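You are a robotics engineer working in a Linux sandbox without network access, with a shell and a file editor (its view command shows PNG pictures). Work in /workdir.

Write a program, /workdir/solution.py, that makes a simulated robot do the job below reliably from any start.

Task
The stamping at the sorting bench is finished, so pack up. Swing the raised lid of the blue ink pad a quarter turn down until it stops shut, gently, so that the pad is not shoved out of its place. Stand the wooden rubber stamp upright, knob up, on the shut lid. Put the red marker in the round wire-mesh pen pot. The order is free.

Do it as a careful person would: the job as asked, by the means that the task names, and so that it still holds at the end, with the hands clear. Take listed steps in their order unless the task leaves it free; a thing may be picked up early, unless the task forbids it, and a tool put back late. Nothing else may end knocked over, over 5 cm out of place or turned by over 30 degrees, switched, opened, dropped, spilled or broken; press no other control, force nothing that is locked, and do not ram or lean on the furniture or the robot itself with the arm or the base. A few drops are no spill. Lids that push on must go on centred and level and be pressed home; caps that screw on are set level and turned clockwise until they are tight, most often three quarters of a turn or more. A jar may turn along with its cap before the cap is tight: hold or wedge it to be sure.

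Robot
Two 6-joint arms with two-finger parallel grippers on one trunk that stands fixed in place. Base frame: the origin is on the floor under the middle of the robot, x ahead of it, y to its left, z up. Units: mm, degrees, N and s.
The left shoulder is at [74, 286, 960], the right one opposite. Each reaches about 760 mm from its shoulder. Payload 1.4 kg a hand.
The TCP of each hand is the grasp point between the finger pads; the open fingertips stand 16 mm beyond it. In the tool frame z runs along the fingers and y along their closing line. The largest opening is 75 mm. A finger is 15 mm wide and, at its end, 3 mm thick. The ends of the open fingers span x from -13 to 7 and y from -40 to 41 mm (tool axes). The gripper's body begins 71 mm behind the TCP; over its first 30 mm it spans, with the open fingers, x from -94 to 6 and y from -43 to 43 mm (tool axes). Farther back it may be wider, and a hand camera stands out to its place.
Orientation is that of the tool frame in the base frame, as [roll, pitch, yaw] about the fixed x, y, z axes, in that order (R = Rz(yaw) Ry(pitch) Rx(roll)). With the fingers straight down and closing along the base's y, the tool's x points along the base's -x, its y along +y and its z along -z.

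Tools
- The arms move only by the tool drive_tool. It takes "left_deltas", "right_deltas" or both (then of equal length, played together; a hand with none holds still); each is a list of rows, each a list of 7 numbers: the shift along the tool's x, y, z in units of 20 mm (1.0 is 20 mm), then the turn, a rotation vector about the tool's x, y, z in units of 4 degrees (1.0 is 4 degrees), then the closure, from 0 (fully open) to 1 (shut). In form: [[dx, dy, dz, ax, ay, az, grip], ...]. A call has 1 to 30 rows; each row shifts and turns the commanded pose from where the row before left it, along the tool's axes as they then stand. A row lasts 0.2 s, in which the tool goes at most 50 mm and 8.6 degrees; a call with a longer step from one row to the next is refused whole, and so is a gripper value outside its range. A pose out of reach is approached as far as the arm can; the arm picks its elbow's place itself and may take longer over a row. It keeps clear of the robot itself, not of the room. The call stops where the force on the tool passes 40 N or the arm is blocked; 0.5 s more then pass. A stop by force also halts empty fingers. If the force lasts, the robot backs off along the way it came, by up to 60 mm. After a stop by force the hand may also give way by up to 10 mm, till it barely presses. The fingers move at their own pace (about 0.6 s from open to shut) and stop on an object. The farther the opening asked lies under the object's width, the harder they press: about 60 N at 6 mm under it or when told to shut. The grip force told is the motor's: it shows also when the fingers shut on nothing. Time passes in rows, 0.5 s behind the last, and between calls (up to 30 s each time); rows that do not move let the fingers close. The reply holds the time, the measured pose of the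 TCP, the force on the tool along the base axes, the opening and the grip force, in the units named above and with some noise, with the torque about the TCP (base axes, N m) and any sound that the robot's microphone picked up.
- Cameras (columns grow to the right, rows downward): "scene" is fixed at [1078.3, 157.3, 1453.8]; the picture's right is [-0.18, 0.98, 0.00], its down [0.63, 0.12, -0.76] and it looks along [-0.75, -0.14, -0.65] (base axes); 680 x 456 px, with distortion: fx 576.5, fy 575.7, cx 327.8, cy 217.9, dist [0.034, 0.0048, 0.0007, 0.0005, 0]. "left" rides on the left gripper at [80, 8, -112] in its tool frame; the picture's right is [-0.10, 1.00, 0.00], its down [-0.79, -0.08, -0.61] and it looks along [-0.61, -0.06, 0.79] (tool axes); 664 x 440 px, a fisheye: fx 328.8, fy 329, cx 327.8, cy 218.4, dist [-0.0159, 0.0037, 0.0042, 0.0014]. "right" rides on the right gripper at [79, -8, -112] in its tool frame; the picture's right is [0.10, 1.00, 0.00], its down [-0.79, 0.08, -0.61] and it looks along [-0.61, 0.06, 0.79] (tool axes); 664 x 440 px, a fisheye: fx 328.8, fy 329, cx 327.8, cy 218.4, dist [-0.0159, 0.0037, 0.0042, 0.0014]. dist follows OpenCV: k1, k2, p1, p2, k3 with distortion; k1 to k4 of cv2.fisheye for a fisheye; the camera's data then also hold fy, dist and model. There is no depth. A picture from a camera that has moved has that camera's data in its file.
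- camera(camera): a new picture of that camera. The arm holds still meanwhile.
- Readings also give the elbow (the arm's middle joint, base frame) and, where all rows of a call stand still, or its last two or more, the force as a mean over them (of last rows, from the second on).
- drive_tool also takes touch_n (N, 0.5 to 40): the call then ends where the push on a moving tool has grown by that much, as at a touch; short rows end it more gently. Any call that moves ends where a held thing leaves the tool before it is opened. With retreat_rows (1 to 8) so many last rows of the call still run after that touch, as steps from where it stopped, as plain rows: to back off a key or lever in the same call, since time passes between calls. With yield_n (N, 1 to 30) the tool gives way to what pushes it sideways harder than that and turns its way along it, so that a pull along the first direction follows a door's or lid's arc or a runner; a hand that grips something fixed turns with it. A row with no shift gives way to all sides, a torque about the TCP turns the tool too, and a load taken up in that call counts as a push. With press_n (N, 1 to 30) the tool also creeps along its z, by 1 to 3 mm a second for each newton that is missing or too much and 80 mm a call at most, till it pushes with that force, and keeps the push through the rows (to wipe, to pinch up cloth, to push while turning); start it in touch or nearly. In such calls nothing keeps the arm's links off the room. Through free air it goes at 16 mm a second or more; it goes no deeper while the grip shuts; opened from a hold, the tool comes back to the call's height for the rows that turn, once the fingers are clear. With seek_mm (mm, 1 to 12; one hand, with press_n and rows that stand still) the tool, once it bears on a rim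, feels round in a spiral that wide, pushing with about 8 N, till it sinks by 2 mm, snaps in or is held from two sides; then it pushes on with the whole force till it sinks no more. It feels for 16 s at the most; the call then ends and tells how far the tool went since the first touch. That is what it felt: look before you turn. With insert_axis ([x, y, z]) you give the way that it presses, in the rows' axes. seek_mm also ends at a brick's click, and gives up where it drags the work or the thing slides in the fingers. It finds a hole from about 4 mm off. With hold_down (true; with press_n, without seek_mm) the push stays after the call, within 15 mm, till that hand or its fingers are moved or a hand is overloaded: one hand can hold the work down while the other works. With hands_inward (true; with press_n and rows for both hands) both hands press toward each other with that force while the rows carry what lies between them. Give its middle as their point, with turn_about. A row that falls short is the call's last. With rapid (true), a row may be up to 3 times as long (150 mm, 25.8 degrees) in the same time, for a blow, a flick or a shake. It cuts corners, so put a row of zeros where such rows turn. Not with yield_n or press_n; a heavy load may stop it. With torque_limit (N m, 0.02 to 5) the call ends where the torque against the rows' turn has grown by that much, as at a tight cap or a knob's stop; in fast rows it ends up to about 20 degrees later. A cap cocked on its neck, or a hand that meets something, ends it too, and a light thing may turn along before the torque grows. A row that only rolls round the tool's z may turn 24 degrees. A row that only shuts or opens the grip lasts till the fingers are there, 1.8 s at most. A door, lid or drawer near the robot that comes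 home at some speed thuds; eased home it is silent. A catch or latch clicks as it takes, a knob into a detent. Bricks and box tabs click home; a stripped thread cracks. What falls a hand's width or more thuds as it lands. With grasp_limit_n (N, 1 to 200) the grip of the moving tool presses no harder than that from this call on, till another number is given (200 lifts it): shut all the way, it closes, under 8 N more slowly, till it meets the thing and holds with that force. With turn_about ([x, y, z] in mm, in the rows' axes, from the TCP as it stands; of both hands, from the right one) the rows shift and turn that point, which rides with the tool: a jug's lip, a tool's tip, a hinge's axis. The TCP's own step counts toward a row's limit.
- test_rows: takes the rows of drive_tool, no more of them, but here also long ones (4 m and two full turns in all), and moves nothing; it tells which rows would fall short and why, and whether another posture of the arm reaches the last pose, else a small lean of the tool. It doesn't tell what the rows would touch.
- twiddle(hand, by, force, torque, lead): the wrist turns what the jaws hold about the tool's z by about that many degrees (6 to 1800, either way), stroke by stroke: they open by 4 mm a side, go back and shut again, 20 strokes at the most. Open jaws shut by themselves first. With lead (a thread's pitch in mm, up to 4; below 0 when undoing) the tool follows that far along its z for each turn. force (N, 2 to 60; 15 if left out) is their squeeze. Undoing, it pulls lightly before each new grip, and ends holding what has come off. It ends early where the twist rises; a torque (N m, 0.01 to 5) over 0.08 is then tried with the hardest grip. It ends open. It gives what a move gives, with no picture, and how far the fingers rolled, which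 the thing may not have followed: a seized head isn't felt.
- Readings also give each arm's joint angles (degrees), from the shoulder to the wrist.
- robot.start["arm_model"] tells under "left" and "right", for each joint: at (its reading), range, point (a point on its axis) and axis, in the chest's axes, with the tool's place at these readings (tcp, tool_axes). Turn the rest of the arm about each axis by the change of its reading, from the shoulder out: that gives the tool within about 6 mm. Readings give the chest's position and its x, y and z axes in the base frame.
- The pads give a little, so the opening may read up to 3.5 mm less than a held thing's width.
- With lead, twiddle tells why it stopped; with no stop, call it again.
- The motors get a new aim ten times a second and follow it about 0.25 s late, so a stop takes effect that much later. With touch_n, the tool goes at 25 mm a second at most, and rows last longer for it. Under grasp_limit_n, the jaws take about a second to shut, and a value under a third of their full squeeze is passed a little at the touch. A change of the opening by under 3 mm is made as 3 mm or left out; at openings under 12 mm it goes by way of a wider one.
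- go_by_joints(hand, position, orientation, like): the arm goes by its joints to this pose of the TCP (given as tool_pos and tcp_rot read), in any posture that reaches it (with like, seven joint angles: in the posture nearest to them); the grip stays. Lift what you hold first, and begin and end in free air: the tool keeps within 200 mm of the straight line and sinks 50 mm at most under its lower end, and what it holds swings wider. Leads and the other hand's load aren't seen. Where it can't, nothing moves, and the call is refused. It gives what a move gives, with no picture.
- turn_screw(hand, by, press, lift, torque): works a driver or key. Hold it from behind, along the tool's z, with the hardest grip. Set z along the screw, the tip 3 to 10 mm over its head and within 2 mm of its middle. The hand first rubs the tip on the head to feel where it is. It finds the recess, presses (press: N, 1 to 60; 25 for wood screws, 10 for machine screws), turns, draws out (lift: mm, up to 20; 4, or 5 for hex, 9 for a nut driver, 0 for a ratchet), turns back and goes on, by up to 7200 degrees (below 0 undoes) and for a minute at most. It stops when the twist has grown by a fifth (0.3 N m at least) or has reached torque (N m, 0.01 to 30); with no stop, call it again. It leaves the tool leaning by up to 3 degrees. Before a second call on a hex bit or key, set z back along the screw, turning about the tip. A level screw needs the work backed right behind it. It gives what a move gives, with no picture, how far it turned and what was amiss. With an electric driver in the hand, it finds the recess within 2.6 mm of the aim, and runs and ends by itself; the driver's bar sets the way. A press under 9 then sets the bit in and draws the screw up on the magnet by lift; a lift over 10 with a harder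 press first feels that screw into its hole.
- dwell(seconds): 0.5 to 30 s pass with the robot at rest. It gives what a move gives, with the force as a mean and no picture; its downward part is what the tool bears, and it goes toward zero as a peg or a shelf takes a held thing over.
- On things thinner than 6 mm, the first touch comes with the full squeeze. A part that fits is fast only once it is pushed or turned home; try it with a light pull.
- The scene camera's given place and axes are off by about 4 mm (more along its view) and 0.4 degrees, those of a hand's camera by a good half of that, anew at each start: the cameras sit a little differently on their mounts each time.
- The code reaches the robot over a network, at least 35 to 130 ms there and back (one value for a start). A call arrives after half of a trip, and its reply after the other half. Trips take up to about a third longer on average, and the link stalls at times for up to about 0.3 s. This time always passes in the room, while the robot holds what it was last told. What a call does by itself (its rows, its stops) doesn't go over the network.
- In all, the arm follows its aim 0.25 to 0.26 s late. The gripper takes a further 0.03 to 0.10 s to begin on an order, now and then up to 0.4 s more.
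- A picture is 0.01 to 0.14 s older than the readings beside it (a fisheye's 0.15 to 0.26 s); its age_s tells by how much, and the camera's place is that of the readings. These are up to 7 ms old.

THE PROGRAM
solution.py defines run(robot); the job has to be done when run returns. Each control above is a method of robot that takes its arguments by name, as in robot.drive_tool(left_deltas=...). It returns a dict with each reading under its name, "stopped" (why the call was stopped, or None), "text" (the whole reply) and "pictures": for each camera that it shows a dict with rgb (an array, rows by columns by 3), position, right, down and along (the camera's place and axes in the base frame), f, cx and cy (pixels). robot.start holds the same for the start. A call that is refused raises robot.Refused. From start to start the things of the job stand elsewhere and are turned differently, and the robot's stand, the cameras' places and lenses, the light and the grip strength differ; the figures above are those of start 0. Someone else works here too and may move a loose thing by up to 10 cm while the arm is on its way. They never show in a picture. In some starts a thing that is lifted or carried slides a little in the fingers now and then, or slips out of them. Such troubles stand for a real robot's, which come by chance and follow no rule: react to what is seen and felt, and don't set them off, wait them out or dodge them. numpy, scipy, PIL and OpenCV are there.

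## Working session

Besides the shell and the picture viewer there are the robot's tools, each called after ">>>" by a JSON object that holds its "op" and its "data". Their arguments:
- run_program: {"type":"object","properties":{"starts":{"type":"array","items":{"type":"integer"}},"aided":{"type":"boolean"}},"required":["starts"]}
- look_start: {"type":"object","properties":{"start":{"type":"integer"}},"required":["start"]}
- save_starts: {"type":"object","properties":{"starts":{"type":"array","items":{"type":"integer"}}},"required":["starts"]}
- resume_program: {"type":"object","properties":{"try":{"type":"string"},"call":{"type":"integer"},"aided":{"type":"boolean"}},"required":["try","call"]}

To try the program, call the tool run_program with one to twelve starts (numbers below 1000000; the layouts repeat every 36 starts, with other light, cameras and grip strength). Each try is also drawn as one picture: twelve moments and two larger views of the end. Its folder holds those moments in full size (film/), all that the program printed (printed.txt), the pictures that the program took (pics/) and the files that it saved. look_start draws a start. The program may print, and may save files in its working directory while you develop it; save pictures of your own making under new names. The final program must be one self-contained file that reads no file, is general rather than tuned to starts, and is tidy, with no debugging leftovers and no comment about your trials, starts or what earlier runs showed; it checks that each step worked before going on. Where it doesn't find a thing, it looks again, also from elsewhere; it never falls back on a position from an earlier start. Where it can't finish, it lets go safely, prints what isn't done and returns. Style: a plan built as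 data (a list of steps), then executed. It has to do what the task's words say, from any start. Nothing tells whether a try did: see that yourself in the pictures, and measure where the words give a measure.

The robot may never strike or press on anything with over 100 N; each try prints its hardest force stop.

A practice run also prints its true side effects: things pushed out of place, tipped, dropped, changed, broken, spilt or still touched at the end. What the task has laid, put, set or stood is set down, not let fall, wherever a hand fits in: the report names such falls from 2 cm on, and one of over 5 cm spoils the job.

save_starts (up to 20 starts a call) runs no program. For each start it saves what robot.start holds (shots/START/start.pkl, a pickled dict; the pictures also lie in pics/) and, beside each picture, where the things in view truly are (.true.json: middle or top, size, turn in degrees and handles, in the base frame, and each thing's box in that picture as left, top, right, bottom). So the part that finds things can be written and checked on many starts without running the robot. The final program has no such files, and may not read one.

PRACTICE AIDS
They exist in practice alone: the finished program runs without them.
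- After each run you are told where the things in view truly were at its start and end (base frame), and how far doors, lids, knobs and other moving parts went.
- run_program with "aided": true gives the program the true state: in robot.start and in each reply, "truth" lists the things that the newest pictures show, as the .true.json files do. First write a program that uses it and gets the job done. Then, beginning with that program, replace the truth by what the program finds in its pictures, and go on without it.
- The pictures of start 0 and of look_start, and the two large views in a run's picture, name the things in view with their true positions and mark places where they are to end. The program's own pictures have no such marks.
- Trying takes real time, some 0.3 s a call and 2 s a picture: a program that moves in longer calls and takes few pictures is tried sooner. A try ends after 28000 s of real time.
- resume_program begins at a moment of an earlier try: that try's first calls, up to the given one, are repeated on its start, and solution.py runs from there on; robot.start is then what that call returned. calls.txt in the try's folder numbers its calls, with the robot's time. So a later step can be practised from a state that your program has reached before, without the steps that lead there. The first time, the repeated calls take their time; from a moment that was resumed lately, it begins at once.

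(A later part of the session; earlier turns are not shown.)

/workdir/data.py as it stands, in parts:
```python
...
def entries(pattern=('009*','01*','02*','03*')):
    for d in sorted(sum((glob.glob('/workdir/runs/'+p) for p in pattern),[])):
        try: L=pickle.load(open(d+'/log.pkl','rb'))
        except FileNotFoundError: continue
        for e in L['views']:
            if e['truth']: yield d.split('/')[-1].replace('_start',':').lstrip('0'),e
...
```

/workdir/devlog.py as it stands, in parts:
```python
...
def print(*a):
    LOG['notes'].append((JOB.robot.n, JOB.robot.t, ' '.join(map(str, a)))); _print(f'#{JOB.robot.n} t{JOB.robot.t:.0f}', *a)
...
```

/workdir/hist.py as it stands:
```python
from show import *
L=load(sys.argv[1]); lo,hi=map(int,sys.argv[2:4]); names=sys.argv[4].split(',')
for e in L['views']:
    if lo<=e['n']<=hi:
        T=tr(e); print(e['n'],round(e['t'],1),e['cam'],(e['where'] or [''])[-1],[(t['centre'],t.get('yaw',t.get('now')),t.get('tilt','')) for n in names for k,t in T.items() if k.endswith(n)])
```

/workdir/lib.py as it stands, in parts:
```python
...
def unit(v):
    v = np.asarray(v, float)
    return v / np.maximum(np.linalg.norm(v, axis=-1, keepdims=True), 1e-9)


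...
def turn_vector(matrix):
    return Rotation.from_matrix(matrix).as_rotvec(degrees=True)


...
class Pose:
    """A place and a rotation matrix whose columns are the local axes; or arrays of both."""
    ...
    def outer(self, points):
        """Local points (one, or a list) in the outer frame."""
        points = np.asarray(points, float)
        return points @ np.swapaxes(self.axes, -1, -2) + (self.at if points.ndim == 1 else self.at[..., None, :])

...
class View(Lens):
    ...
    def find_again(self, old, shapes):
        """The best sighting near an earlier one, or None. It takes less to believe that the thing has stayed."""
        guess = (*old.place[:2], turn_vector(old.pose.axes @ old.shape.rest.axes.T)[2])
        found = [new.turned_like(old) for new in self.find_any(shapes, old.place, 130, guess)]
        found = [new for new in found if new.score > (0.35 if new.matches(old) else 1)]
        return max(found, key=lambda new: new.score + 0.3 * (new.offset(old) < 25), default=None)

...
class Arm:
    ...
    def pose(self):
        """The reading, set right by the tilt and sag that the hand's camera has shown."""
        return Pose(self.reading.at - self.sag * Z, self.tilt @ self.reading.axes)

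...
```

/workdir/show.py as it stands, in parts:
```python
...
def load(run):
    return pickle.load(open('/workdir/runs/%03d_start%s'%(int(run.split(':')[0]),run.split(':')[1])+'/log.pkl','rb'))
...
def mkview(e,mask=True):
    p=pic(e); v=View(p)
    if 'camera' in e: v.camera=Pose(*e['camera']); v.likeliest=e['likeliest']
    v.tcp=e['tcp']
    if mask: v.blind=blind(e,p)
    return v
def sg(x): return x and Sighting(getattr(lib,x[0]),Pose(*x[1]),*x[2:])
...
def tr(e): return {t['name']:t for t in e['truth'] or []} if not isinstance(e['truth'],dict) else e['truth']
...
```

>>> {"op": "run_program", "data": {"starts": [27,28,29,30,31,33,34,35,0,1,2,3], "aided": true}}

```text
start 27: the program ran to its end; ended at 231 s after 121 calls; force stops 0; side effects: none; picture: runs/039_start27/film.png
truly, at the start (base frame, mm): ink pad lid middle [511.0, -76.0, 764.0], turned to 85.0 degrees (shut 0.0, open 180.0); rubber stamp middle [348.0, -175.0, 759.0], turned -170.0 degrees; ink pad middle [540.0, -102.0, 726.0], turned 48.0 degrees; red marker middle [515.0, 5.0, 727.0], turned -90.0 degrees; pen pot middle [464.0, 115.0, 769.0], turned -61.0 degrees; marker cap middle [581.0, 5.0, 727.0], turned -90.0 degrees
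truly, at the end (base frame, mm): ink pad lid middle [543.0, -101.0, 733.0], turned to -0.0 degrees (shut 0.0, open 180.0); rubber stamp middle [538.0, -86.0, 775.0], turned -130.0 degrees; ink pad middle [543.0, -101.0, 726.0], turned 48.0 degrees; red marker middle [463.0, 116.0, 814.0], turned 90.0 degrees; pen pot middle [464.0, 115.0, 769.0], turned -61.0 degrees
truly, parts that move: ink pad lid turns from 0 (shut) to 180 (open) degrees: 85 at the start, -0 to 85 on the way, -0 at the end
#121 t231 All done.

start 28: the program ran to its end; ended at 219 s after 125 calls; force stops 0; side effects: none; picture: runs/039_start28/film.png
truly, at the start (base frame, mm): ink pad lid middle [645.0, -215.0, 764.0], turned to 86.2 degrees (shut 0.0, open 180.0); rubber stamp middle [531.0, -203.0, 759.0], turned 162.0 degrees; ink pad middle [642.0, -254.0, 726.0], turned -5.0 degrees; red marker middle [565.0, 5.0, 727.0], turned -90.0 degrees; pen pot middle [578.0, 188.0, 769.0], turned 123.0 degrees
truly, at the end (base frame, mm): ink pad lid middle [642.0, -254.0, 733.0], turned to -0.0 degrees (shut 0.0, open 180.0); rubber stamp middle [642.0, -259.0, 775.0], turned -152.0 degrees; ink pad middle [642.0, -254.0, 726.0], turned -5.0 degrees; red marker middle [551.0, 186.0, 812.0], turned 74.0 degrees; pen pot middle [578.0, 188.0, 769.0], turned 123.0 degrees
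truly, parts that move: ink pad lid turns from 0 (shut) to 180 (open) degrees: 86.2 at the start, -0 to 86.2 on the way, -0 at the end; large catalogue cover turns from 0 (shut) to 178 (open) degrees: -0 at the start, -0 to -0 on the way, -0 at the end
#125 t219 All done.

start 29: the program ran to its end; ended at 220 s after 125 calls; force stops 0; side effects: none; picture: runs/039_start29/film.png
truly, at the start (base frame, mm): ink pad lid middle [448.0, -245.0, 764.0], turned to 85.0 degrees (shut 0.0, open 180.0); rubber stamp middle [352.0, -193.0, 759.0], turned -131.0 degrees; ink pad middle [483.0, -227.0, 726.0], turned 117.0 degrees; red marker middle [515.0, 55.0, 727.0], turned -90.0 degrees; pen pot middle [517.0, 140.0, 769.0], turned -131.0 degrees; marker cap middle [581.0, 55.0, 727.0], turned -90.0 degrees
truly, at the end (base frame, mm): ink pad lid middle [487.0, -226.0, 733.0], turned to -0.0 degrees (shut 0.0, open 180.0); rubber stamp middle [489.0, -228.0, 775.0], turned 118.0 degrees; ink pad middle [487.0, -226.0, 726.0], turned 118.0 degrees; red marker middle [536.0, 159.0, 812.0], turned -60.0 degrees; pen pot middle [517.0, 140.0, 769.0], turned -131.0 degrees
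truly, parts that move: ink pad lid turns from 0 (shut) to 180 (open) degrees: 85 at the start, -0 to 85 on the way, -0 at the end; large catalogue cover turns from 0 (shut) to 178 (open) degrees: -0 at the start, -0 to -0 on the way, -0 at the end
#125 t220 All done.

start 30: the program ran to its end; ended at 217 s after 120 calls; force stops 0; side effects: none; picture: runs/039_start30/film.png
truly, at the start (base frame, mm): ink pad lid middle [588.0, -59.0, 764.0], turned to 85.0 degrees (shut 0.0, open 180.0); rubber stamp middle [349.0, -77.0, 759.0], turned -38.0 degrees; ink pad middle [571.0, -94.0, 726.0], turned -26.0 degrees; red marker middle [515.0, 55.0, 727.0], turned -90.0 degrees; pen pot middle [421.0, 152.0, 769.0], turned -63.0 degrees; marker cap middle [581.0, 55.0, 727.0], turned -90.0 degrees
truly, at the end (base frame, mm): ink pad lid middle [572.0, -97.0, 733.0], turned to -0.0 degrees (shut 0.0, open 180.0); rubber stamp middle [572.0, -97.0, 775.0], turned -11.0 degrees; ink pad middle [572.0, -97.0, 726.0], turned -26.0 degrees; red marker middle [404.0, 145.0, 803.0], turned -30.0 degrees; pen pot middle [421.0, 152.0, 769.0], turned -63.0 degrees
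truly, parts that move: ink pad lid turns from 0 (shut) to 180 (open) degrees: 85 at the start, -0 to 85 on the way, -0 at the end
#120 t217 All done.

start 31: the program ran to its end; ended at 220 s after 121 calls; force stops 0; side effects: none; picture: runs/039_start31/film.png
truly, at the start (base frame, mm): ink pad lid middle [569.0, -226.0, 764.0], turned to 85.0 degrees (shut 0.0, open 180.0); rubber stamp middle [371.0, -265.0, 759.0], turned 0.0 degrees; ink pad middle [537.0, -204.0, 726.0], turned -125.0 degrees; red marker middle [515.0, 55.0, 727.0], turned -90.0 degrees; pen pot middle [486.0, 292.0, 769.0], turned -129.0 degrees; marker cap middle [581.0, 55.0, 727.0], turned -90.0 degrees
truly, at the end (base frame, mm): ink pad lid middle [537.0, -204.0, 733.0], turned to -0.0 degrees (shut 0.0, open 180.0); rubber stamp middle [537.0, -198.0, 775.0], turned -109.0 degrees; ink pad middle [537.0, -204.0, 726.0], turned -125.0 degrees; red marker middle [472.0, 281.0, 803.0], turned 30.0 degrees; pen pot middle [486.0, 292.0, 769.0], turned -129.0 degrees; marker cap middle [496.0, 308.0, 746.0], turned 30.0 degrees
truly, parts that move: ink pad lid turns from 0 (shut) to 180 (open) degrees: 85 at the start, -0 to 85 on the way, -0 at the end; large catalogue cover turns from 0 (shut) to 178 (open) degrees: -0 at the start, -0 to -0 on the way, -0 at the end
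#121 t220 All done.

start 33: the program ran to its end; ended at 234 s after 126 calls; force stops 0; side effects: none; picture: runs/039_start33/film.png
truly, at the start (base frame, mm): ink pad lid middle [430.0, -164.0, 764.0], turned to 85.0 degrees (shut 0.0, open 180.0); rubber stamp middle [419.0, -333.0, 759.0], turned 10.0 degrees; ink pad middle [445.0, -128.0, 726.0], turned 157.0 degrees; red marker middle [515.0, 5.0, 727.0], turned -90.0 degrees; pen pot middle [502.0, 137.0, 769.0], turned 18.0 degrees; marker cap middle [581.0, 5.0, 727.0], turned -90.0 degrees
truly, at the end (base frame, mm): ink pad lid middle [448.0, -127.0, 733.0], turned to -0.0 degrees (shut 0.0, open 180.0); rubber stamp middle [450.0, -130.0, 775.0], turned -24.0 degrees; ink pad middle [448.0, -127.0, 726.0], turned 157.0 degrees; red marker middle [497.0, 142.0, 814.0], turned 40.0 degrees; pen pot middle [502.0, 137.0, 769.0], turned 18.0 degrees
truly, parts that move: ink pad lid turns from 0 (shut) to 180 (open) degrees: 85 at the start, -0 to 85 on the way, -0 at the end
#126 t234 All done.

start 34: the program ran to its end; ended at 303 s after 179 calls; force stops 0; side effects: none; picture: runs/039_start34/film.png
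truly, at the start (base frame, mm): ink pad lid middle [416.0, -78.0, 764.0], turned to 85.0 degrees (shut 0.0, open 180.0); rubber stamp middle [453.0, -222.0, 759.0], turned 15.0 degrees; ink pad middle [423.0, -39.0, 726.0], turned 170.0 degrees; red marker middle [465.0, 105.0, 727.0], turned -90.0 degrees; pen pot middle [299.0, 128.0, 769.0], turned -152.0 degrees; marker cap middle [532.0, 105.0, 727.0], turned -90.0 degrees
truly, at the end (base frame, mm): ink pad lid middle [423.0, -39.0, 733.0], turned to -0.0 degrees (shut 0.0, open 180.0); rubber stamp middle [425.0, -30.0, 775.0], turned -41.0 degrees; ink pad middle [423.0, -39.0, 726.0], turned 170.0 degrees; red marker middle [304.0, 110.0, 803.0], turned -46.0 degrees; pen pot middle [299.0, 127.0, 769.0], turned -152.0 degrees
truly, parts that move: ink pad lid turns from 0 (shut) to 180 (open) degrees: 85 at the start, -0 to 85 on the way, -0 at the end; large catalogue cover turns from 0 (shut) to 178 (open) degrees: -0 at the start, -0 to -0 on the way, -0 at the end
#48 t101 setback: the left arm stopped short: the red marker slipped out
#51 t106 setback: the marker is not in the pot
#76 t148 setback: the left arm stopped short: the red marker slipped out
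#78 t151 setback: the marker is not in the pot
#179 t303 All done.

start 35: the program ran to its end; ended at 255 s after 133 calls; force stops 0; side effects: none; picture: runs/039_start35/film.png
truly, at the start (base frame, mm): ink pad lid middle [520.0, 8.0, 764.0], turned to 85.0 degrees (shut 0.0, open 180.0); rubber stamp middle [443.0, -224.0, 759.0], turned 66.0 degrees; ink pad middle [513.0, -30.0, 726.0], turned -11.0 degrees; red marker middle [465.0, 105.0, 727.0], turned -90.0 degrees; pen pot middle [478.0, 209.0, 769.0], turned 136.0 degrees; marker cap middle [532.0, 105.0, 727.0], turned -90.0 degrees
truly, at the end (base frame, mm): ink pad lid middle [515.0, -32.0, 733.0], turned to -0.0 degrees (shut 0.0, open 180.0); rubber stamp middle [512.0, -31.0, 775.0], turned 166.0 degrees; ink pad middle [515.0, -32.0, 726.0], turned -11.0 degrees; red marker middle [465.0, 196.0, 803.0], turned 68.0 degrees; pen pot middle [478.0, 209.0, 769.0], turned 136.0 degrees
truly, parts that move: ink pad lid turns from 0 (shut) to 180 (open) degrees: 85 at the start, -0 to 85 on the way, -0 at the end; large catalogue cover turns from 0 (shut) to 178 (open) degrees: -0 at the start, -0 to -0 on the way, -0 at the end
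#133 t255 All done.

start 0: the program ran to its end; ended at 252 s after 140 calls; force stops 0; side effects: none; picture: runs/039_start0/film.png
truly, at the start (base frame, mm): ink pad lid middle [424.0, -157.0, 764.0], turned to 85.0 degrees (shut 0.0, open 180.0); rubber stamp middle [567.0, -231.0, 759.0], turned 124.0 degrees; ink pad middle [463.0, -162.0, 726.0], turned 83.0 degrees; red marker middle [565.0, 55.0, 727.0], turned -90.0 degrees; pen pot middle [427.0, 309.0, 769.0], turned -148.0 degrees
truly, at the end (base frame, mm): ink pad lid middle [469.0, -76.0, 733.0], turned to -0.0 degrees (shut 0.0, open 180.0); rubber stamp middle [470.0, -77.0, 775.0], turned 96.0 degrees; ink pad middle [469.0, -76.0, 726.0], turned 95.0 degrees; red marker middle [417.0, 325.0, 803.0], turned 41.0 degrees; pen pot middle [427.0, 309.0, 769.0], turned -148.0 degrees; marker cap middle [426.0, 290.0, 746.0], turned 41.0 degrees
truly, parts that move: ink pad lid turns from 0 (shut) to 180 (open) degrees: 85 at the start, -0 to 85.4 on the way, -0 at the end; large catalogue cover turns from 0 (shut) to 178 (open) degrees: -0 at the start, -0 to -0 on the way, -0 at the end
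#11 t39 setback: the ink pad has been moved
#15 t49 setback: the lid is not seen to be shut
#140 t252 All done.

start 1: the program ran to its end; ended at 236 s after 130 calls; force stops 0; side effects: none; picture: runs/039_start1/film.png
truly, at the start (base frame, mm): ink pad lid middle [550.0, -60.0, 764.0], turned to 85.0 degrees (shut 0.0, open 180.0); rubber stamp middle [424.0, -219.0, 759.0], turned -111.0 degrees; ink pad middle [544.0, -98.0, 726.0], turned -9.0 degrees; red marker middle [565.0, 5.0, 727.0], turned -90.0 degrees; pen pot middle [436.0, 238.0, 769.0], turned 91.0 degrees
truly, at the end (base frame, mm): ink pad lid middle [545.0, -99.0, 733.0], turned to -0.0 degrees (shut 0.0, open 180.0); rubber stamp middle [547.0, -102.0, 775.0], turned -10.0 degrees; ink pad middle [545.0, -99.0, 726.0], turned -9.0 degrees; red marker middle [424.0, 225.0, 803.0], turned 73.0 degrees; pen pot middle [436.0, 238.0, 769.0], turned 91.0 degrees; marker cap middle [446.0, 254.0, 746.0], turned 73.0 degrees
truly, parts that move: ink pad lid turns from 0 (shut) to 180 (open) degrees: 85 at the start, -0 to 85 on the way, -0 at the end
#130 t236 All done.

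start 2: the program ran to its end; ended at 246 s after 128 calls; force stops 0; side effects: none; picture: runs/039_start2/film.png
truly, at the start (base frame, mm): ink pad lid middle [618.0, -80.0, 764.0], turned to 85.0 degrees (shut 0.0, open 180.0); rubber stamp middle [430.0, -339.0, 759.0], turned -74.0 degrees; ink pad middle [601.0, -45.0, 726.0], turned -154.0 degrees; red marker middle [565.0, 55.0, 727.0], turned -90.0 degrees; pen pot middle [436.0, 207.0, 769.0], turned -167.0 degrees
truly, at the end (base frame, mm): ink pad lid middle [603.0, -44.0, 733.0], turned to -0.0 degrees (shut 0.0, open 180.0); rubber stamp middle [610.0, -39.0, 775.0], turned 26.0 degrees; ink pad middle [603.0, -44.0, 726.0], turned -154.0 degrees; red marker middle [463.0, 150.0, 802.0], turned 84.0 degrees; pen pot middle [449.0, 139.0, 769.0], turned -168.0 degrees
truly, parts that move: ink pad lid turns from 0 (shut) to 180 (open) degrees: 85 at the start, -0 to 85 on the way, -0 at the end
#37 t97 setback: the left arm stopped short: it lags far behind
#38 t99 setback: the left arm stopped short: it lags far behind
#39 t101 setback: the marker is not in the pot
#128 t246 All done.

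start 3: the program ran to its end; ended at 234 s after 121 calls; force stops 0; side effects: none; picture: runs/039_start3/film.png
truly, at the start (base frame, mm): ink pad lid middle [422.0, -2.0, 764.0], turned to 85.0 degrees (shut 0.0, open 180.0); rubber stamp middle [354.0, -43.0, 759.0], turned -63.0 degrees; ink pad middle [459.0, -14.0, 726.0], turned 72.0 degrees; red marker middle [465.0, 105.0, 727.0], turned -90.0 degrees; pen pot middle [518.0, 249.0, 769.0], turned 79.0 degrees; marker cap middle [532.0, 105.0, 727.0], turned -90.0 degrees
truly, at the end (base frame, mm): ink pad lid middle [470.0, -74.0, 733.0], turned to -0.0 degrees (shut 0.0, open 180.0); rubber stamp middle [472.0, -74.0, 775.0], turned -110.0 degrees; ink pad middle [470.0, -74.0, 726.0], turned 71.0 degrees; red marker middle [508.0, 235.0, 802.0], turned 31.0 degrees; pen pot middle [518.0, 249.0, 769.0], turned 79.0 degrees
truly, parts that move: ink pad lid turns from 0 (shut) to 180 (open) degrees: 85 at the start, -0 to 85 on the way, -0 at the end
#121 t234 All done.
```

```bash
cd /workdir; export OMP_NUM_THREADS=1 OPENBLAS_NUM_THREADS=1; python show.py 39:2 moves 28 45 | cut -c1-330; python show.py 39:2 finds 28 45 | grep again | cut -c1-200;  python hist.py 39:2 20 60 marker,pot | cut -c1-200; echo;  python show.py 39:27 finds 90 125 | grep again | cut -c1-200; python hist.py 39:27 90 125 stamp,pad | cut -c1-200; python show.py 39:27 moves 100 121 | cut -c1-160
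```

```text
30 84.2 r 21 park/retire/travel [233.7, -505.5, 1017.4] lag [0.1, 1.4, -1.3] 0.2 F [0, 3, -1] w 74.8  
31 89.3 l 21 pick/face/travel [488.2, 57.4, 839.4] lag [-2.2, 2.0, 2.0] 0.5 F [-6, 4, 0] w 75.0  
33 92.0 l 3 do/pick/travel [513.0, 59.0, 793.0] lag [-1.3, -1.8, 8.6] 0.8 F [-4, 2, 2] w 44.0  
35 94.5 l 3 do/pick/settle [530.6, 54.5, 781.2] lag [15.4, -11.9, 27.4] 4.3 F [-2, 0, 7] w 43.8  
37 96.7 l 2 do/pick/lower [540.0, 51.0, 782.9] lag [28.8, -19.4, 37.1] 7.8 F [0, -2, 8] w 43.8  
38 99.0 l 8 attempt/do/withdraw [516.9, 68.2, 806.3] lag [-23.1, 17.2, -48.6] 9.0 F [0, 0, -2] w 44.0  
39 100.8 l 6 attempt/do/withdraw [516.9, 68.7, 857.6] lag [0.0, 0.5, -0.7] 0.0 F [3, -2, -2] w 44.0  
41 104.6 l 4 pick/face/travel [518.5, 61.4, 847.6] lag [2.5, -1.6, 14.0] 1.7 F [-11, 5, -1] w 75.0  
43 107.3 l 3 do/pick/travel [523.2, 63.2, 803.8] lag [4.4, -2.8, 19.3] 2.3 F [1, -1, 0] w 44.0  
45 110.0 l 4 do/pick/settle [521.1, 63.7, 761.4] lag [6.5, -1.7, 19.5] 2.2 F [0, 0, 2] w 44.0  
28 right do/check_lid again SHUT_PAD share 1.0 -> ('SHUT_PAD', [606, -44, 728], 1.66, 'tilt', 2.4, 'sag', -4.4) off 3 {} 
29 scene locate/glance again SHUT_PAD share 1.0 -> ('SHUT_PAD', [594, -44, 728], 1.53, 'tilt', 0.1, 'sag', 0.1) off 15 {} 
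29 scene locate/glance again POT share 1.0 -> ('POT', [428, 207, 722], 2.56, 'tilt', 0.0, 'sag', 0.1) off 1 {} 
29 scene locate/glance again MARKER share 1.0 -> ('MARKER', [564, 56, 727], 2.84, 'tilt', 0.0, 'sag', 0.1) off 0 {} 
29 scene locate/glance again STAMP share 0.0 -> None off None {} 
32 left pick/look again MARKER share 1.0 -> ('MARKER', [568, 62, 727], 2.48, 'tilt', 2.2, 'sag', -3.0) off 9 {} 
34 left pick/confirm again MARKER share 1.0 -> ('MARKER', [567, 66, 727], 2.43, 'tilt', 3.9, 'sag', 1.2) off 5 {} 
36 left pick/confirm again MARKER share 1.0 -> ('MARKER', [567, 65, 727], 2.17, 'tilt', 0.4, 'sag', -1.9) off 2 {} 
40 scene locate/glance again SHUT_PAD share 1.0 -> ('SHUT_PAD', [594, -44, 728], 1.53, 'tilt', 0.1, 'sag', 0.1) off 15 {} 
40 scene locate/glance again POT share 1.0 -> ('POT', [441, 139, 722], 2.55, 'tilt', 0.0, 'sag', 0.1) off 69 {} 
40 scene locate/glance again MARKER share 1.0 -> ('MARKER', [564, 56, 727], 2.85, 'tilt', 0.0, 'sag', 0.0) off 11 {} 
40 scene locate/glance again STAMP share 1.0 -> ('STAMP', [423, -338, 740], 2.77, 'tilt', 0.1, 'sag', 0.0) off 1 {} 
42 left pick/look again MARKER share 1.0 -> ('MARKER', [570, 68, 727], 2.67, 'tilt', 2.0, 'sag', 0.9) off 4 {} 
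44 left pick/confirm again MARKER share 1.0 -> ('MARKER', [570, 64, 727], 2.7, 'tilt', 0.1, 'sag', -0.4) off 3 {} 
26 67.3 scene glance [([565.0, 55.0, 727.0], -90.0, 90), ([436.0, 207.0, 769.0], -167.0, 0)]
28 71.7 right check_lid [([565.0, 55.0, 727.0], -90.0, 90), ([436.0, 207.0, 769.0], -167.0, 0)]
29 71.7 scene glance [([565.0, 55.0, 727.0], -90.0, 90), ([436.0, 207.0, 769.0], -167.0, 0)]
32 89.3 left look [([565.0, 55.0, 727.0], -90.0, 90), ([462.0, 123.0, 769.0], -168.0, 0)]
34 92.0 left confirm [([565.0, 55.0, 727.0], -90.0, 90), ([461.0, 125.0, 769.0], -168.0, 0)]
36 94.5 left confirm [([565.0, 55.0, 727.0], -90.0, 90), ([463.0, 126.0, 771.0], -167.0, 3)]
40 100.8 scene glance [([565.0, 55.0, 727.0], -90.0, 90), ([448.0, 139.0, 769.0], -168.0, 0)]
42 104.6 left look [([565.0, 55.0, 727.0], -90.0, 90), ([448.0, 139.0, 769.0], -168.0, 0)]
44 107.3 left confirm [([565.0, 55.0, 727.0], -90.0, 90), ([448.0, 139.0, 769.0], -168.0, 0)]
46 110.0 left confirm [([565.0, 55.0, 727.0], -90.0, 90), ([448.0, 139.0, 769.0], -168.0, 0)]
56 119.7 left confirm [([565.0, 55.0, 727.0], -90.0, 90), ([448.0, 139.0, 769.0], -168.0, 0)]
59 125.4 scene glance [([561.0, 61.0, 782.0], 95.0, 91), ([448.0, 139.0, 769.0], -168.0, 0)]

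90 right pick/confirm again STAMP share 1.0 -> ('STAMP', [348, -174, 740], 2.59, 'tilt', 0.6, 'sag', -0.9) off 3 {} 
94 right pick/confirm again STAMP share 1.0 -> ('STAMP', [347, -172, 740], 2.37, 'tilt', 0.5, 'sag', 0.0) off 2 {} 
97 scene set_down/glance again SHUT_PAD share 1.0 -> ('SHUT_PAD', [553, -94, 728], 1.72, 'tilt', 0.1, 'sag', 0.0) off 11 {} 
97 scene set_down/glance again FULL_POT share 1.0 -> ('FULL_POT', [474, 121, 722], 2.14, 'tilt', 0.0, 'sag', 0.0) off 15 {} 
99 right set_down/look again SHUT_PAD share 1.0 -> ('SHUT_PAD', [545, -100, 728], 1.5, 'tilt', 1.1, 'sag', -0.4) off 3 {} 
101 right set_down/confirm again SHUT_PAD share 0.75 -> ('SHUT_PAD', [532, -83, 728], 1.11, 'tilt', 6.3, 'sag', 8.0) off 20 {} 
114 right set_down/confirm again SHUT_PAD share 0.88 -> ('SHUT_PAD', [544, -96, 728], 1.11, 'tilt', 6.2, 'sag', -5.4) off 18 {} 
120 right do/check_stamp again SHUT_PAD share 0.94 -> ('SHUT_PAD', [547, -99, 728], 1.03, 'tilt', 1.5, 'sag', -1.8) off 5 {} 
90 181.6 right confirm [([348.0, -175.0, 759.0], -170.0, 0), ([542.0, -101.0, 726.0], 48.0, 0)]
94 185.6 right confirm [([348.0, -175.0, 759.0], -170.0, 0), ([542.0, -101.0, 726.0], 48.0, 0)]
97 191.2 scene glance [([340.0, -179.0, 810.0], -170.0, 2), ([542.0, -101.0, 726.0], 48.0, 0)]
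99 195.5 right look [([478.0, -218.0, 799.0], -130.0, 1), ([542.0, -101.0, 726.0], 48.0, 0)]
101 199.6 right confirm [([542.0, -105.0, 798.0], -131.0, 1), ([542.0, -101.0, 726.0], 48.0, 0)]
114 212.3 right confirm [([535.0, -88.0, 777.0], -131.0, 8), ([543.0, -101.0, 726.0], 48.0, 0)]
120 223.8 right check_stamp [([538.0, -86.0, 775.0], -130.0, 0), ([543.0, -101.0, 726.0], 48.0, 0)]
100 199.6 r 9 do/set_down/travel [538.4, -99.5, 813.9] lag [-1.0, -0.4, 1.4] 0.7 F [-9, -5, -1] w 29.1  
102 202.5 r 2 do/set_down/settle [526.9, -83.3, 817.1] lag [-1.4, -1.0, -1.5] 0.6 F [3, 1, 0] w 29.1  
103 203.5 r 2 do/set_down/lower [527.8, -82.7, 816.6] lag [-0.7, -0.7, 5.2] 0.3 F [-1, -1, 0] w 29.1  
104 204.5 r 2 do/set_down/lower [528.2, -81.4, 810.5] lag [0.0, 0.6, 6.2] 0.4 F [3, 1, 1] w 29.1  
105 205.3 r 1 do/set_down/lower [528.4, -81.0, 805.5] lag [0.7, 1.7, 6.2] 0.4 F [3, 1, 1] w 29.1  
106 206.4 r 1 do/set_down/lower [526.7, -82.1, 800.0] lag [-0.4, 1.4, 4.0] 0.3 F [5, 3, 0] w 29.1  
107 207.2 r 1 do/set_down/lower [526.8, -82.3, 798.4] lag [-0.5, 1.5, 5.4] 0.3 F [-1, -1, 1] w 29.1  
108 208.0 r 1 do/set_down/lower [527.5, -82.0, 794.8] lag [0.2, 1.8, 4.8] 0.3 F [0, 0, 1] w 29.1  
109 208.8 r 1 do/set_down/lower [528.0, -82.5, 793.6] lag [0.7, 1.3, 6.6] 0.3 F [-6, -4, 3] w 29.1  
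110 209.7 r 1 do/set_down/lower [528.9, -80.9, 793.4] lag [1.6, 2.9, 9.4] 0.7 F [-1, -2, 4] w 29.1  
111 210.5 r 1 do/set_down/lower [530.4, -81.2, 793.2] lag [3.1, 2.6, 12.2] 1.0 F [4, 3, 4] w 29.1  
112 211.3 r 1 do/set_down/lower [530.2, -80.6, 792.9] lag [2.9, 3.2, 14.9] 1.0 F [3, 2, 5] w 29.1  
113 212.3 r 2 do/set_down/lower [530.8, -80.7, 793.7] lag [3.5, 3.1, 3.8] 1.1 F [1, 2, 2] w 29.1  
115 215.4 r 3 set_down/let_go/grip [530.1, -81.4, 793.2] lag [2.8, 2.4, 3.3] 0.9 F [1, 2, 0] w 31.9  
116 217.4 r 6 set_down/let_go/grip [528.0, -82.5, 791.8] lag [0.7, 1.3, 1.9] 0.4 F [-1, -1, 0] w 56.0  
117 219.4 r 7 do/set_down/let_go [509.2, -77.5, 827.5] lag [0.9, -0.5, -8.1] 0.7 F [5, 2, -1] w 56.0  
118 220.9 r 4 do/set_down/let_go [505.7, -78.2, 876.1] lag [-2.6, -1.2, -9.5] 1.4 F [0, -1, -2] w 56.0  
119 223.8 r 10 check_stamp/overlook/travel [463.6, -133.8, 883.4] lag [-0.2, 2.7, 2.7] 0.9 F [-7, -2, -2] w 75.0  
121 230.8 r 20 park/retire/travel [233.9, -506.4, 1022.3] lag [0.5, 0.4, 1.6] 0.5 F [2, 0, 0] w 75.0  
```

```bash
cd /workdir; export OMP_NUM_THREADS=1 OPENBLAS_NUM_THREADS=1; python show.py 39:34 moves 48 49 | cut -c1-400; cat > rel.py <<'E'
"""relative error of held thing against its target, before and after each look in set_down"""
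from data import *
from multiprocessing import Pool
def one(x):
    key,e=x; T=tr(e); side=e['cam']; a=e['arms'][side]; f=[f for f in e['finds'] if f['kind']=='find_again']
    if not a['load'] or not f or not f[0]['new']: return
    f=f[0]; old=sg(f['old']); new=sg(f['new'])
    if len(sys.argv)>2:
        v=mkview(e); v.camera=Pose(*f['camera']); v.likeliest=0.35*np.array([0,0,0,*turn_vector(a['tilt'])[:2],-a['sag']]); new=v.find_again(old,[old.shape])
        if not new: return
    hand=Pose(*a['pose']); hand2=Pose(hand.at-new.sag*Z,new.tilt@hand.axes); held=Pose(*a['load'][1])
    if a['load'][0]=='MARKER':
        if 'marker cap' not in T or 'pen pot' not in T or 'red marker' not in T: return
        c=np.array(T['red marker']['centre']); d=unit(np.array(T['marker cap']['centre'])-c); z=164.5 if d[2]<0 else 0
        tip=c+(z-74.5)*d; true=tip-[*T['pen pot']['centre'][:2],720]; p=z*Z
    else:
        if 'rubber stamp' not in T or 'ink pad' not in T: return
        true=np.array(T['rubber stamp']['centre'])-[*T['ink pad']['centre'][:2],720]; p=39*Z
    return key,e['n'],e['where'][-1],a['load'][0],round(f['share'],2),round(old.score,2),round(new.score,2),round(np.linalg.norm(turn_vector(new.tilt)),1),round(new.sag,1),(hand@held).outer(p)-old.pose.at-true,(hand2@held).outer(p)-new.pose.at-true,true[2]
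if __name__=='__main__':
    R=[r for r in Pool(2).map(one,[(k,e) for k,e in entries(sys.argv[1].split(',')) if e['cam']!='scene' and 'set_down' in e['where']],2) if r]
    for thing in ('MARKER','STAMP'):
      for w in ('look','confirm'):
        Q=[r for r in R if r[3]==thing and r[2]==w and r[4]>0.55 and r[6]>0.9 and (w=='look' or r[11]>(60 if thing=='MARKER' else 66))]
        h=lambda k: np.percentile([np.hypot(*r[k][:2]) for r in Q],[50,90,100]).round(); z=lambda k: np.percentile([abs(r[k][2]) for r in Q],[50,90,100]).round()
        print(thing,w,len(Q),'xy',h(9),'->',h(10),'z',z(9),'->',z(10))
        for r in sorted(Q,key=lambda r:-np.hypot(*r[10][:2]))[:3]: print('    ',r[:9],r[9].round(),r[10].round())
E
python rel.py '011*,037*,039*'; python show.py 39:27 views "[99,101,114]" 0.75
```

```text
48 101.2 l 8 attempt/do/pick [505.0, 104.5, 783.0] lag [-3.4, -1.0, -11.3] 1.0 F [0, 0, 0] w 0.0 stopped in row 8 (left hand): the held thing left the tool; the commanded pose is now the measured one {'stopped in row 8 (left hand)': 'the held thing left the tool; the commanded pose is now the measured one'}
49 102.5 l 4 attempt/do/withdraw [501.0, 106.6, 805.0] lag [-4.0, 2.1, -10.0] 1.3 F [0, 0, -2] w 0.0  
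MARKER look 30 xy [16. 23. 28.] -> [ 7. 10. 13.] z [ 7. 14. 18.] -> [ 5. 13. 14.]
     ('39:0', 63, 'look', 'MARKER', 1.0, 2.17, 1.88, 7.0, -1.3) [-1.  7. 11.] [ 3. 12. 13.]
     ('39:31', 50, 'look', 'MARKER', 1.0, 2.69, 2.4, 4.5, 1.9) [ 6. 16. 11.] [ 5. -9.  9.]
     ('39:33', 53, 'look', 'MARKER', 1.0, 2.92, 2.64, 5.2, 3.8) [-7. -5.  8.] [11.  1.  4.]
[99, 101, 114]Traceback (most recent call last):
  File "/workdir/rel.py", line 26, in <module>
    print(thing,w,len(Q),'xy',h(9),'->',h(10),'z',z(9),'->',z(10))
                              ~^^^
  File "/workdir/rel.py", line 25, in <lambda>
    h=lambda k: np.percentile([np.hypot(*r[k][:2]) for r in Q],[50,90,100]).round(); z=lambda k: np.percentile([abs(r[k][2]) for r in Q],[50,90,100]).round()
                ~~~~~~~~~~~~~^^^^^^^^^^^^^^^^^^^^^^^^^^^^^^^^^^^^^^^^^^^^^^
    return _quantile_unchecked(
        a, q, axis, out, overwrite_input, method, keepdims, weights)
    return _ureduce(a,
                    func=_quantile_ureduce_func,
    ...<5 lines>...
                    overwrite_input=overwrite_input,
                    method=method)
    r = func(a, **kwargs)
    result = _quantile(arr,
                       quantiles=q,
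    ...<2 lines>...
                       out=out,
                       weights=wgt)
    slices_having_nans = np.isnan(arr[-1, ...])
                                  ~~~^^^^^^^^^
IndexError: index -1 is out of bounds for axis 0 with size 0
```

View /workdir/v/s.png

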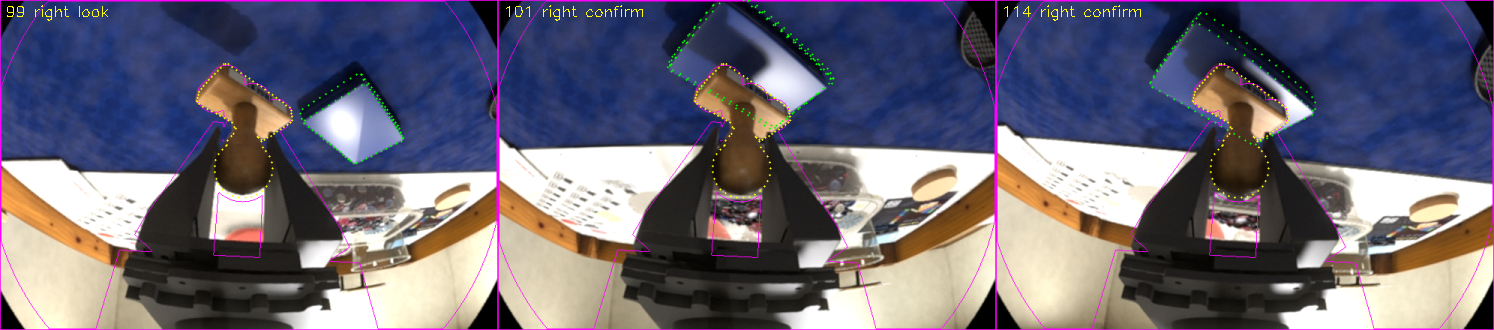

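```bash
cd /workdir; export OMP_NUM_THREADS=1 OPENBLAS_NUM_THREADS=1; sed -i "s/^        h=lambda k/        if not Q: continue\n        h=lambda k/; s/\[:3\]: print/[:5]: print/" rel.py; python rel.py '011*,037*,039*'; cat > v/t5.py <<'E'
import sys; sys.path.insert(0,'/workdir')
from data import *
import collections
D=collections.defaultdict(list); G=collections.defaultdict(list)
for k,e in entries(('037*','039*')):
    for f in e['finds']:
        if f['kind']=='find_again' and f['new']:
            n=sg(f['new']); o=sg(f['old'])
            if e['cam']=='scene': G[f['old'][0]].append((np.linalg.norm(n.place-o.place),n.score,k,e['n']))
            elif e['where'][-1]=='confirm' and f['share']>0.55 and n.score>0.9 and f['offset']<25: D[f['old'][0],e['where'][-2]].append((np.linalg.norm(turn_vector(n.tilt)),abs(n.sag),f['offset']))
for k,v in D.items(): print(k,len(v),np.percentile(v,[50,90,100],axis=0).T.round(1).tolist())
for k,v in G.items(): print(k,len(v),[(round(a),round(b,1),c,d) for a,b,c,d in sorted(v)[-6:]])
E
python v/t5.py
```

```text
MARKER look 30 xy [16. 23. 28.] -> [ 7. 10. 13.] z [ 7. 14. 18.] -> [ 5. 13. 14.]
     ('39:0', 63, 'look', 'MARKER', 1.0, 2.17, 1.88, 7.0, -1.3) [-1.  7. 11.] [ 3. 12. 13.]
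     ('39:31', 50, 'look', 'MARKER', 1.0, 2.69, 2.4, 4.5, 1.9) [ 6. 16. 11.] [ 5. -9.  9.]
     ('39:33', 53, 'look', 'MARKER', 1.0, 2.92, 2.64, 5.2, 3.8) [-7. -5.  8.] [11.  1.  4.]
     ('39:3', 52, 'look', 'MARKER', 1.0, 2.34, 2.47, 5.9, 4.6) [ 4.  4. 16.] [10.  3. 11.]
     ('11:15', 42, 'look', 'MARKER', 1.0, 2.34, 2.87, 6.9, -0.5) [-1. 11. -0.] [-3.  9. -1.]
STAMP look 30 xy [ 5. 13. 73.] -> [ 4.  7. 77.] z [ 1.  4. 10.] -> [ 1.  3. 10.]
     ('11:19', 100, 'look', 'STAMP', 1.0, 1.59, 1.4, 3.1, -4.0) [ 14. -68.  -1.] [ 14. -76.   3.]
     ('11:15', 93, 'look', 'STAMP', 1.0, 1.71, 1.59, 0.0, -1.3) [-11.  73.  -1.] [-19.  71.   0.]
     ('11:14', 93, 'look', 'STAMP', 1.0, 1.97, 1.84, 2.1, 1.4) [-6.  9. -1.] [-8. 11. -3.]
     ('39:29', 103, 'look', 'STAMP', 1.0, 2.0, 1.6, 1.3, 3.6) [-0. -5.  4.] [-6. -3. -0.]
     ('37:15', 100, 'look', 'STAMP', 1.0, 2.01, 1.53, 0.5, -0.8) [-4. -9. -2.] [-3. -6. -1.]
STAMP confirm 26 xy [ 4. 10. 79.] -> [ 3. 11. 71.] z [1. 4. 5.] -> [2. 5. 5.]
     ('11:15', 95, 'confirm', 'STAMP', 0.81, 1.59, 1.08, 0.3, -4.5) [-19.  75.   0.] [-16.  70.   5.]
     ('11:19', 102, 'confirm', 'STAMP', 0.71, 1.4, 0.98, 2.7, -0.6) [ 15. -77.   4.] [ 11. -70.   5.]
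     ('39:27', 101, 'confirm', 'STAMP', 0.75, 1.5, 1.11, 6.3, 8.0) [-1.  4.  3.] [ 10. -11.  -5.]
     ('37:14', 110, 'confirm', 'STAMP', 0.78, 1.8, 1.06, 2.5, 0.3) [-1. -0. -3.] [-2. -8. -3.]
     ('39:34', 156, 'confirm', 'STAMP', 0.71, 1.95, 1.32, 3.6, 1.7) [-4. -2.  0.] [-4. -7. -1.]
('OPEN_PAD', 'shut_lid') 52 [[0.6, 1.4, 5.4], [1.1, 4.0, 8.9], [2.5, 7.6, 8.5]]
('MARKER', 'pick') 61 [[1.3, 2.4, 3.9], [1.7, 3.3, 5.3], [3.6, 6.0, 11.2]]
('STAMP', 'pick') 53 [[0.8, 2.6, 3.6], [0.9, 2.7, 7.0], [2.5, 6.1, 11.8]]
('SHUT_PAD', 'set_down') 34 [[1.4, 3.5, 6.3], [0.7, 2.8, 8.0], [3.9, 8.0, 20.4]]
SHUT_PAD 95 [(19, 1.4, '39:34', 75), (19, 1.9, '39:34', 137), (19, 0.9, '37:15', 48), (19, 1.8, '39:34', 152), (19, 0.9, '39:34', 26), (64, 1.1, '39:3', 23)]
POT 63 [(4, 2.7, '39:30', 22), (4, 2.3, '37:24', 67), (4, 2.3, '37:24', 68), (4, 2.6, '39:30', 43), (7, 2.5, '39:34', 75), (69, 2.6, '39:2', 40)]
MARKER 41 [(1, 2.5, '39:29', 21), (1, 2.1, '37:20', 22), (2, 1.4, '37:20', 25), (9, 2.8, '39:2', 40), (12, 2.9, '37:14', 28), (22, 2.8, '37:24', 33)]
STAMP 75 [(11, 1.1, '37:32', 50), (11, 1.2, '37:32', 30), (11, 1.1, '37:32', 92), (17, 2.3, '37:15', 48), (18, 0.9, '37:15', 28), (18, 2.3, '37:15', 83)]
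FULL_POT 36 [(15, 2.1, '39:27', 97), (15, 2.2, '39:27', 82), (16, 2.1, '39:3', 82), (17, 2.0, '39:3', 97), (18, 2.4, '39:33', 101), (19, 2.2, '39:33', 86)]
OPEN_PAD 2 [(1, 1.8, '39:0', 16), (25, 1.8, '39:0', 13)]
```

```bash
cd /workdir; export OMP_NUM_THREADS=1 OPENBLAS_NUM_THREADS=1; python show.py 39:34 moves 30 179 | grep " l " | grep -v "set_down/lower" | cut -c1-140 | awk 'NR%2==0' | head -50; python - <<'E'
from show import *
L=load('39:34')
for m in L['moves']:
    if m['stopped']: print(m['n'],m['rows'],m['stopped'])
E
python hist.py 39:34 44 82 marker | cut -c1-120
```

```text
32 83.4 l 2 do/pick/settle [499.4, 100.6, 770.6] lag [0.8, -2.4, 5.1] 0.5 F [0, 1, 2] w 44.0  
35 86.3 l 2 do/pick/lower [500.2, 102.4, 758.4] lag [-2.7, -2.1, 4.2] 0.3 F [-8, 2, 1] w 44.0  
37 88.0 l 1 do/pick/lower [506.3, 101.4, 748.5] lag [-0.7, -3.9, 5.9] 0.6 F [4, -2, 0] w 44.0  
39 89.6 l 1 do/pick/lower [506.8, 103.0, 741.6] lag [-1.4, -2.6, 5.6] 0.3 F [1, -1, 0] w 44.0  
41 91.1 l 1 do/pick/lower [508.2, 102.1, 737.8] lag [-0.2, -3.4, 7.8] 0.5 F [-5, 0, 3] w 44.0  
43 92.6 l 1 do/pick/lower [508.1, 102.1, 737.5] lag [-0.3, -3.4, 13.5] 0.5 F [-2, 0, 6] w 44.0  
45 94.6 l 3 do/pick/lower [508.2, 102.2, 738.2] lag [-0.2, -3.3, 3.9] 0.5 F [-4, 1, 1] w 44.0  
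48 101.2 l 8 attempt/do/pick [505.0, 104.5, 783.0] lag [-3.4, -1.0, -11.3] 1.0 F [0, 0, 0] w 0.0 stopped in row 8 (left hand): the held thin
50 105.8 l 12 check_marker/overlook/travel [306.3, 127.1, 945.7] lag [1.9, 1.3, -0.5] 0.6 F [4, -1, 2] w 75.0  
54 118.5 l 20 do/overlook/travel [413.1, 151.2, 917.1] lag [0.2, 2.6, 1.7] 0.8 F [-10, 4, -3] w 75.0  
58 125.6 l 5 do/pick/travel [494.0, 106.1, 793.9] lag [-0.8, -1.7, 4.8] 0.5 F [-12, 4, 1] w 44.0  
62 130.2 l 2 do/pick/lower [507.4, 108.8, 757.4] lag [2.4, -2.3, 5.2] 0.5 F [3, -1, 0] w 44.0  
64 132.0 l 1 do/pick/lower [505.4, 109.4, 748.1] lag [2.6, -1.1, 7.1] 0.6 F [2, -1, 1] w 44.0  
66 133.5 l 1 do/pick/lower [506.3, 108.7, 743.8] lag [4.7, -1.2, 9.3] 0.8 F [0, 0, 1] w 44.0  
68 135.0 l 1 do/pick/lower [502.9, 109.3, 737.9] lag [2.4, -0.5, 9.4] 0.4 F [-1, 0, 3] w 44.0  
70 136.6 l 1 do/pick/lower [502.7, 109.0, 737.5] lag [2.2, -0.8, 15.0] 0.4 F [1, 0, 4] w 44.0  
73 140.9 l 7 do/pick/grip [500.8, 110.1, 738.9] lag [0.3, 0.3, 4.4] 0.3 F [-6, 3, 1] w 13.5  
76 147.5 l 28 set_down/face/travel [475.2, 125.2, 855.7] lag [194.9, -31.2, -96.5] 74.8 F [-2, -1, 0] w 0.0 stopped in row 10 (left hand): t
79 157.0 l 23 park/retire/travel [231.2, 504.0, 1020.1] lag [-2.4, -2.8, -2.6] 0.6 F [-2, -2, -2] w 75.0  
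83 165.8 l 3 do/pick/travel [446.2, 86.7, 793.9] lag [3.9, 0.1, 5.2] 1.1 F [2, -1, 2] w 44.0  
87 169.9 l 2 do/pick/lower [441.6, 83.9, 757.0] lag [3.7, -1.9, 6.7] 1.2 F [2, 0, 1] w 44.0  
89 171.6 l 1 do/pick/lower [442.2, 84.8, 743.8] lag [3.0, -1.9, 5.8] 1.1 F [-1, 1, 2] w 44.0  
91 173.2 l 1 do/pick/lower [442.1, 85.1, 738.1] lag [1.6, -1.6, 6.2] 0.8 F [-6, 4, 2] w 44.0  
93 174.7 l 1 do/pick/lower [442.3, 85.4, 737.8] lag [0.5, -1.3, 11.9] 0.8 F [-6, 3, 6] w 44.0  
95 176.4 l 2 do/pick/lower [442.0, 84.8, 738.3] lag [-0.3, -1.7, 3.6] 0.5 F [-3, 1, 1] w 44.0  
98 182.0 l 8 attempt/do/pick [439.1, 88.4, 786.2] lag [-3.2, 1.9, -8.5] 1.0 F [-1, 0, -3] w 13.2  
102 194.0 l 10 do/set_down/travel [302.5, 119.8, 979.4] lag [1.3, 1.5, -2.0] 0.4 F [4, 1, -1] w 13.1  
130 219.4 l 3 set_down/let_go/grip [299.8, 126.3, 860.7] lag [-0.1, -0.1, 1.5] 1.1 F [1, 0, -3] w 16.1  
132 223.5 l 7 do/set_down/let_go [299.3, 172.5, 877.2] lag [-0.7, -1.4, 2.4] 0.7 F [-2, -4, 3] w 36.1  
134 231.8 l 30 check_marker/overlook/travel [280.3, 138.9, 945.6] lag [-1.6, 0.3, -1.9] 0.8 F [2, 1, -2] w 75.0  
138 242.0 l 23 park/retire/travel [229.5, 504.0, 1019.5] lag [-4.1, -2.8, -2.4] 0.4 F [-1, -3, -2] w 75.0  
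48 8 stopped in row 8 (left hand): the held thing left the tool; the commanded pose is now the measured one
76 28 stopped in row 10 (left hand): the held thing left the tool; the commanded pose is now the measured one
46 94.6 left confirm [([465.0, 105.0, 727.0], -90.0, 90)]
51 105.8 left look [([460.0, 111.0, 727.0], -90.0, 90)]
53 112.4 scene locate [([460.0, 111.0, 727.0], -90.0, 90)]
55 118.5 left search [([460.0, 111.0, 727.0], -90.0, 90)]
57 122.7 left look [([460.0, 111.0, 727.0], -90.0, 90)]
59 125.6 left confirm [([460.0, 111.0, 727.0], -90.0, 90)]
61 127.9 left confirm [([460.0, 111.0, 727.0], -90.0, 90)]
72 137.5 left confirm [([460.0, 111.0, 727.0], -90.0, 90)]
75 143.1 scene glance [([455.0, 114.0, 775.0], -97.0, 91)]
78 150.6 left look [([494.0, 103.0, 727.0], -76.0, 90)]
80 157.0 scene locate [([494.0, 103.0, 727.0], -76.0, 90)]
82 163.2 left look [([494.0, 103.0, 727.0], -76.0, 90)]
```

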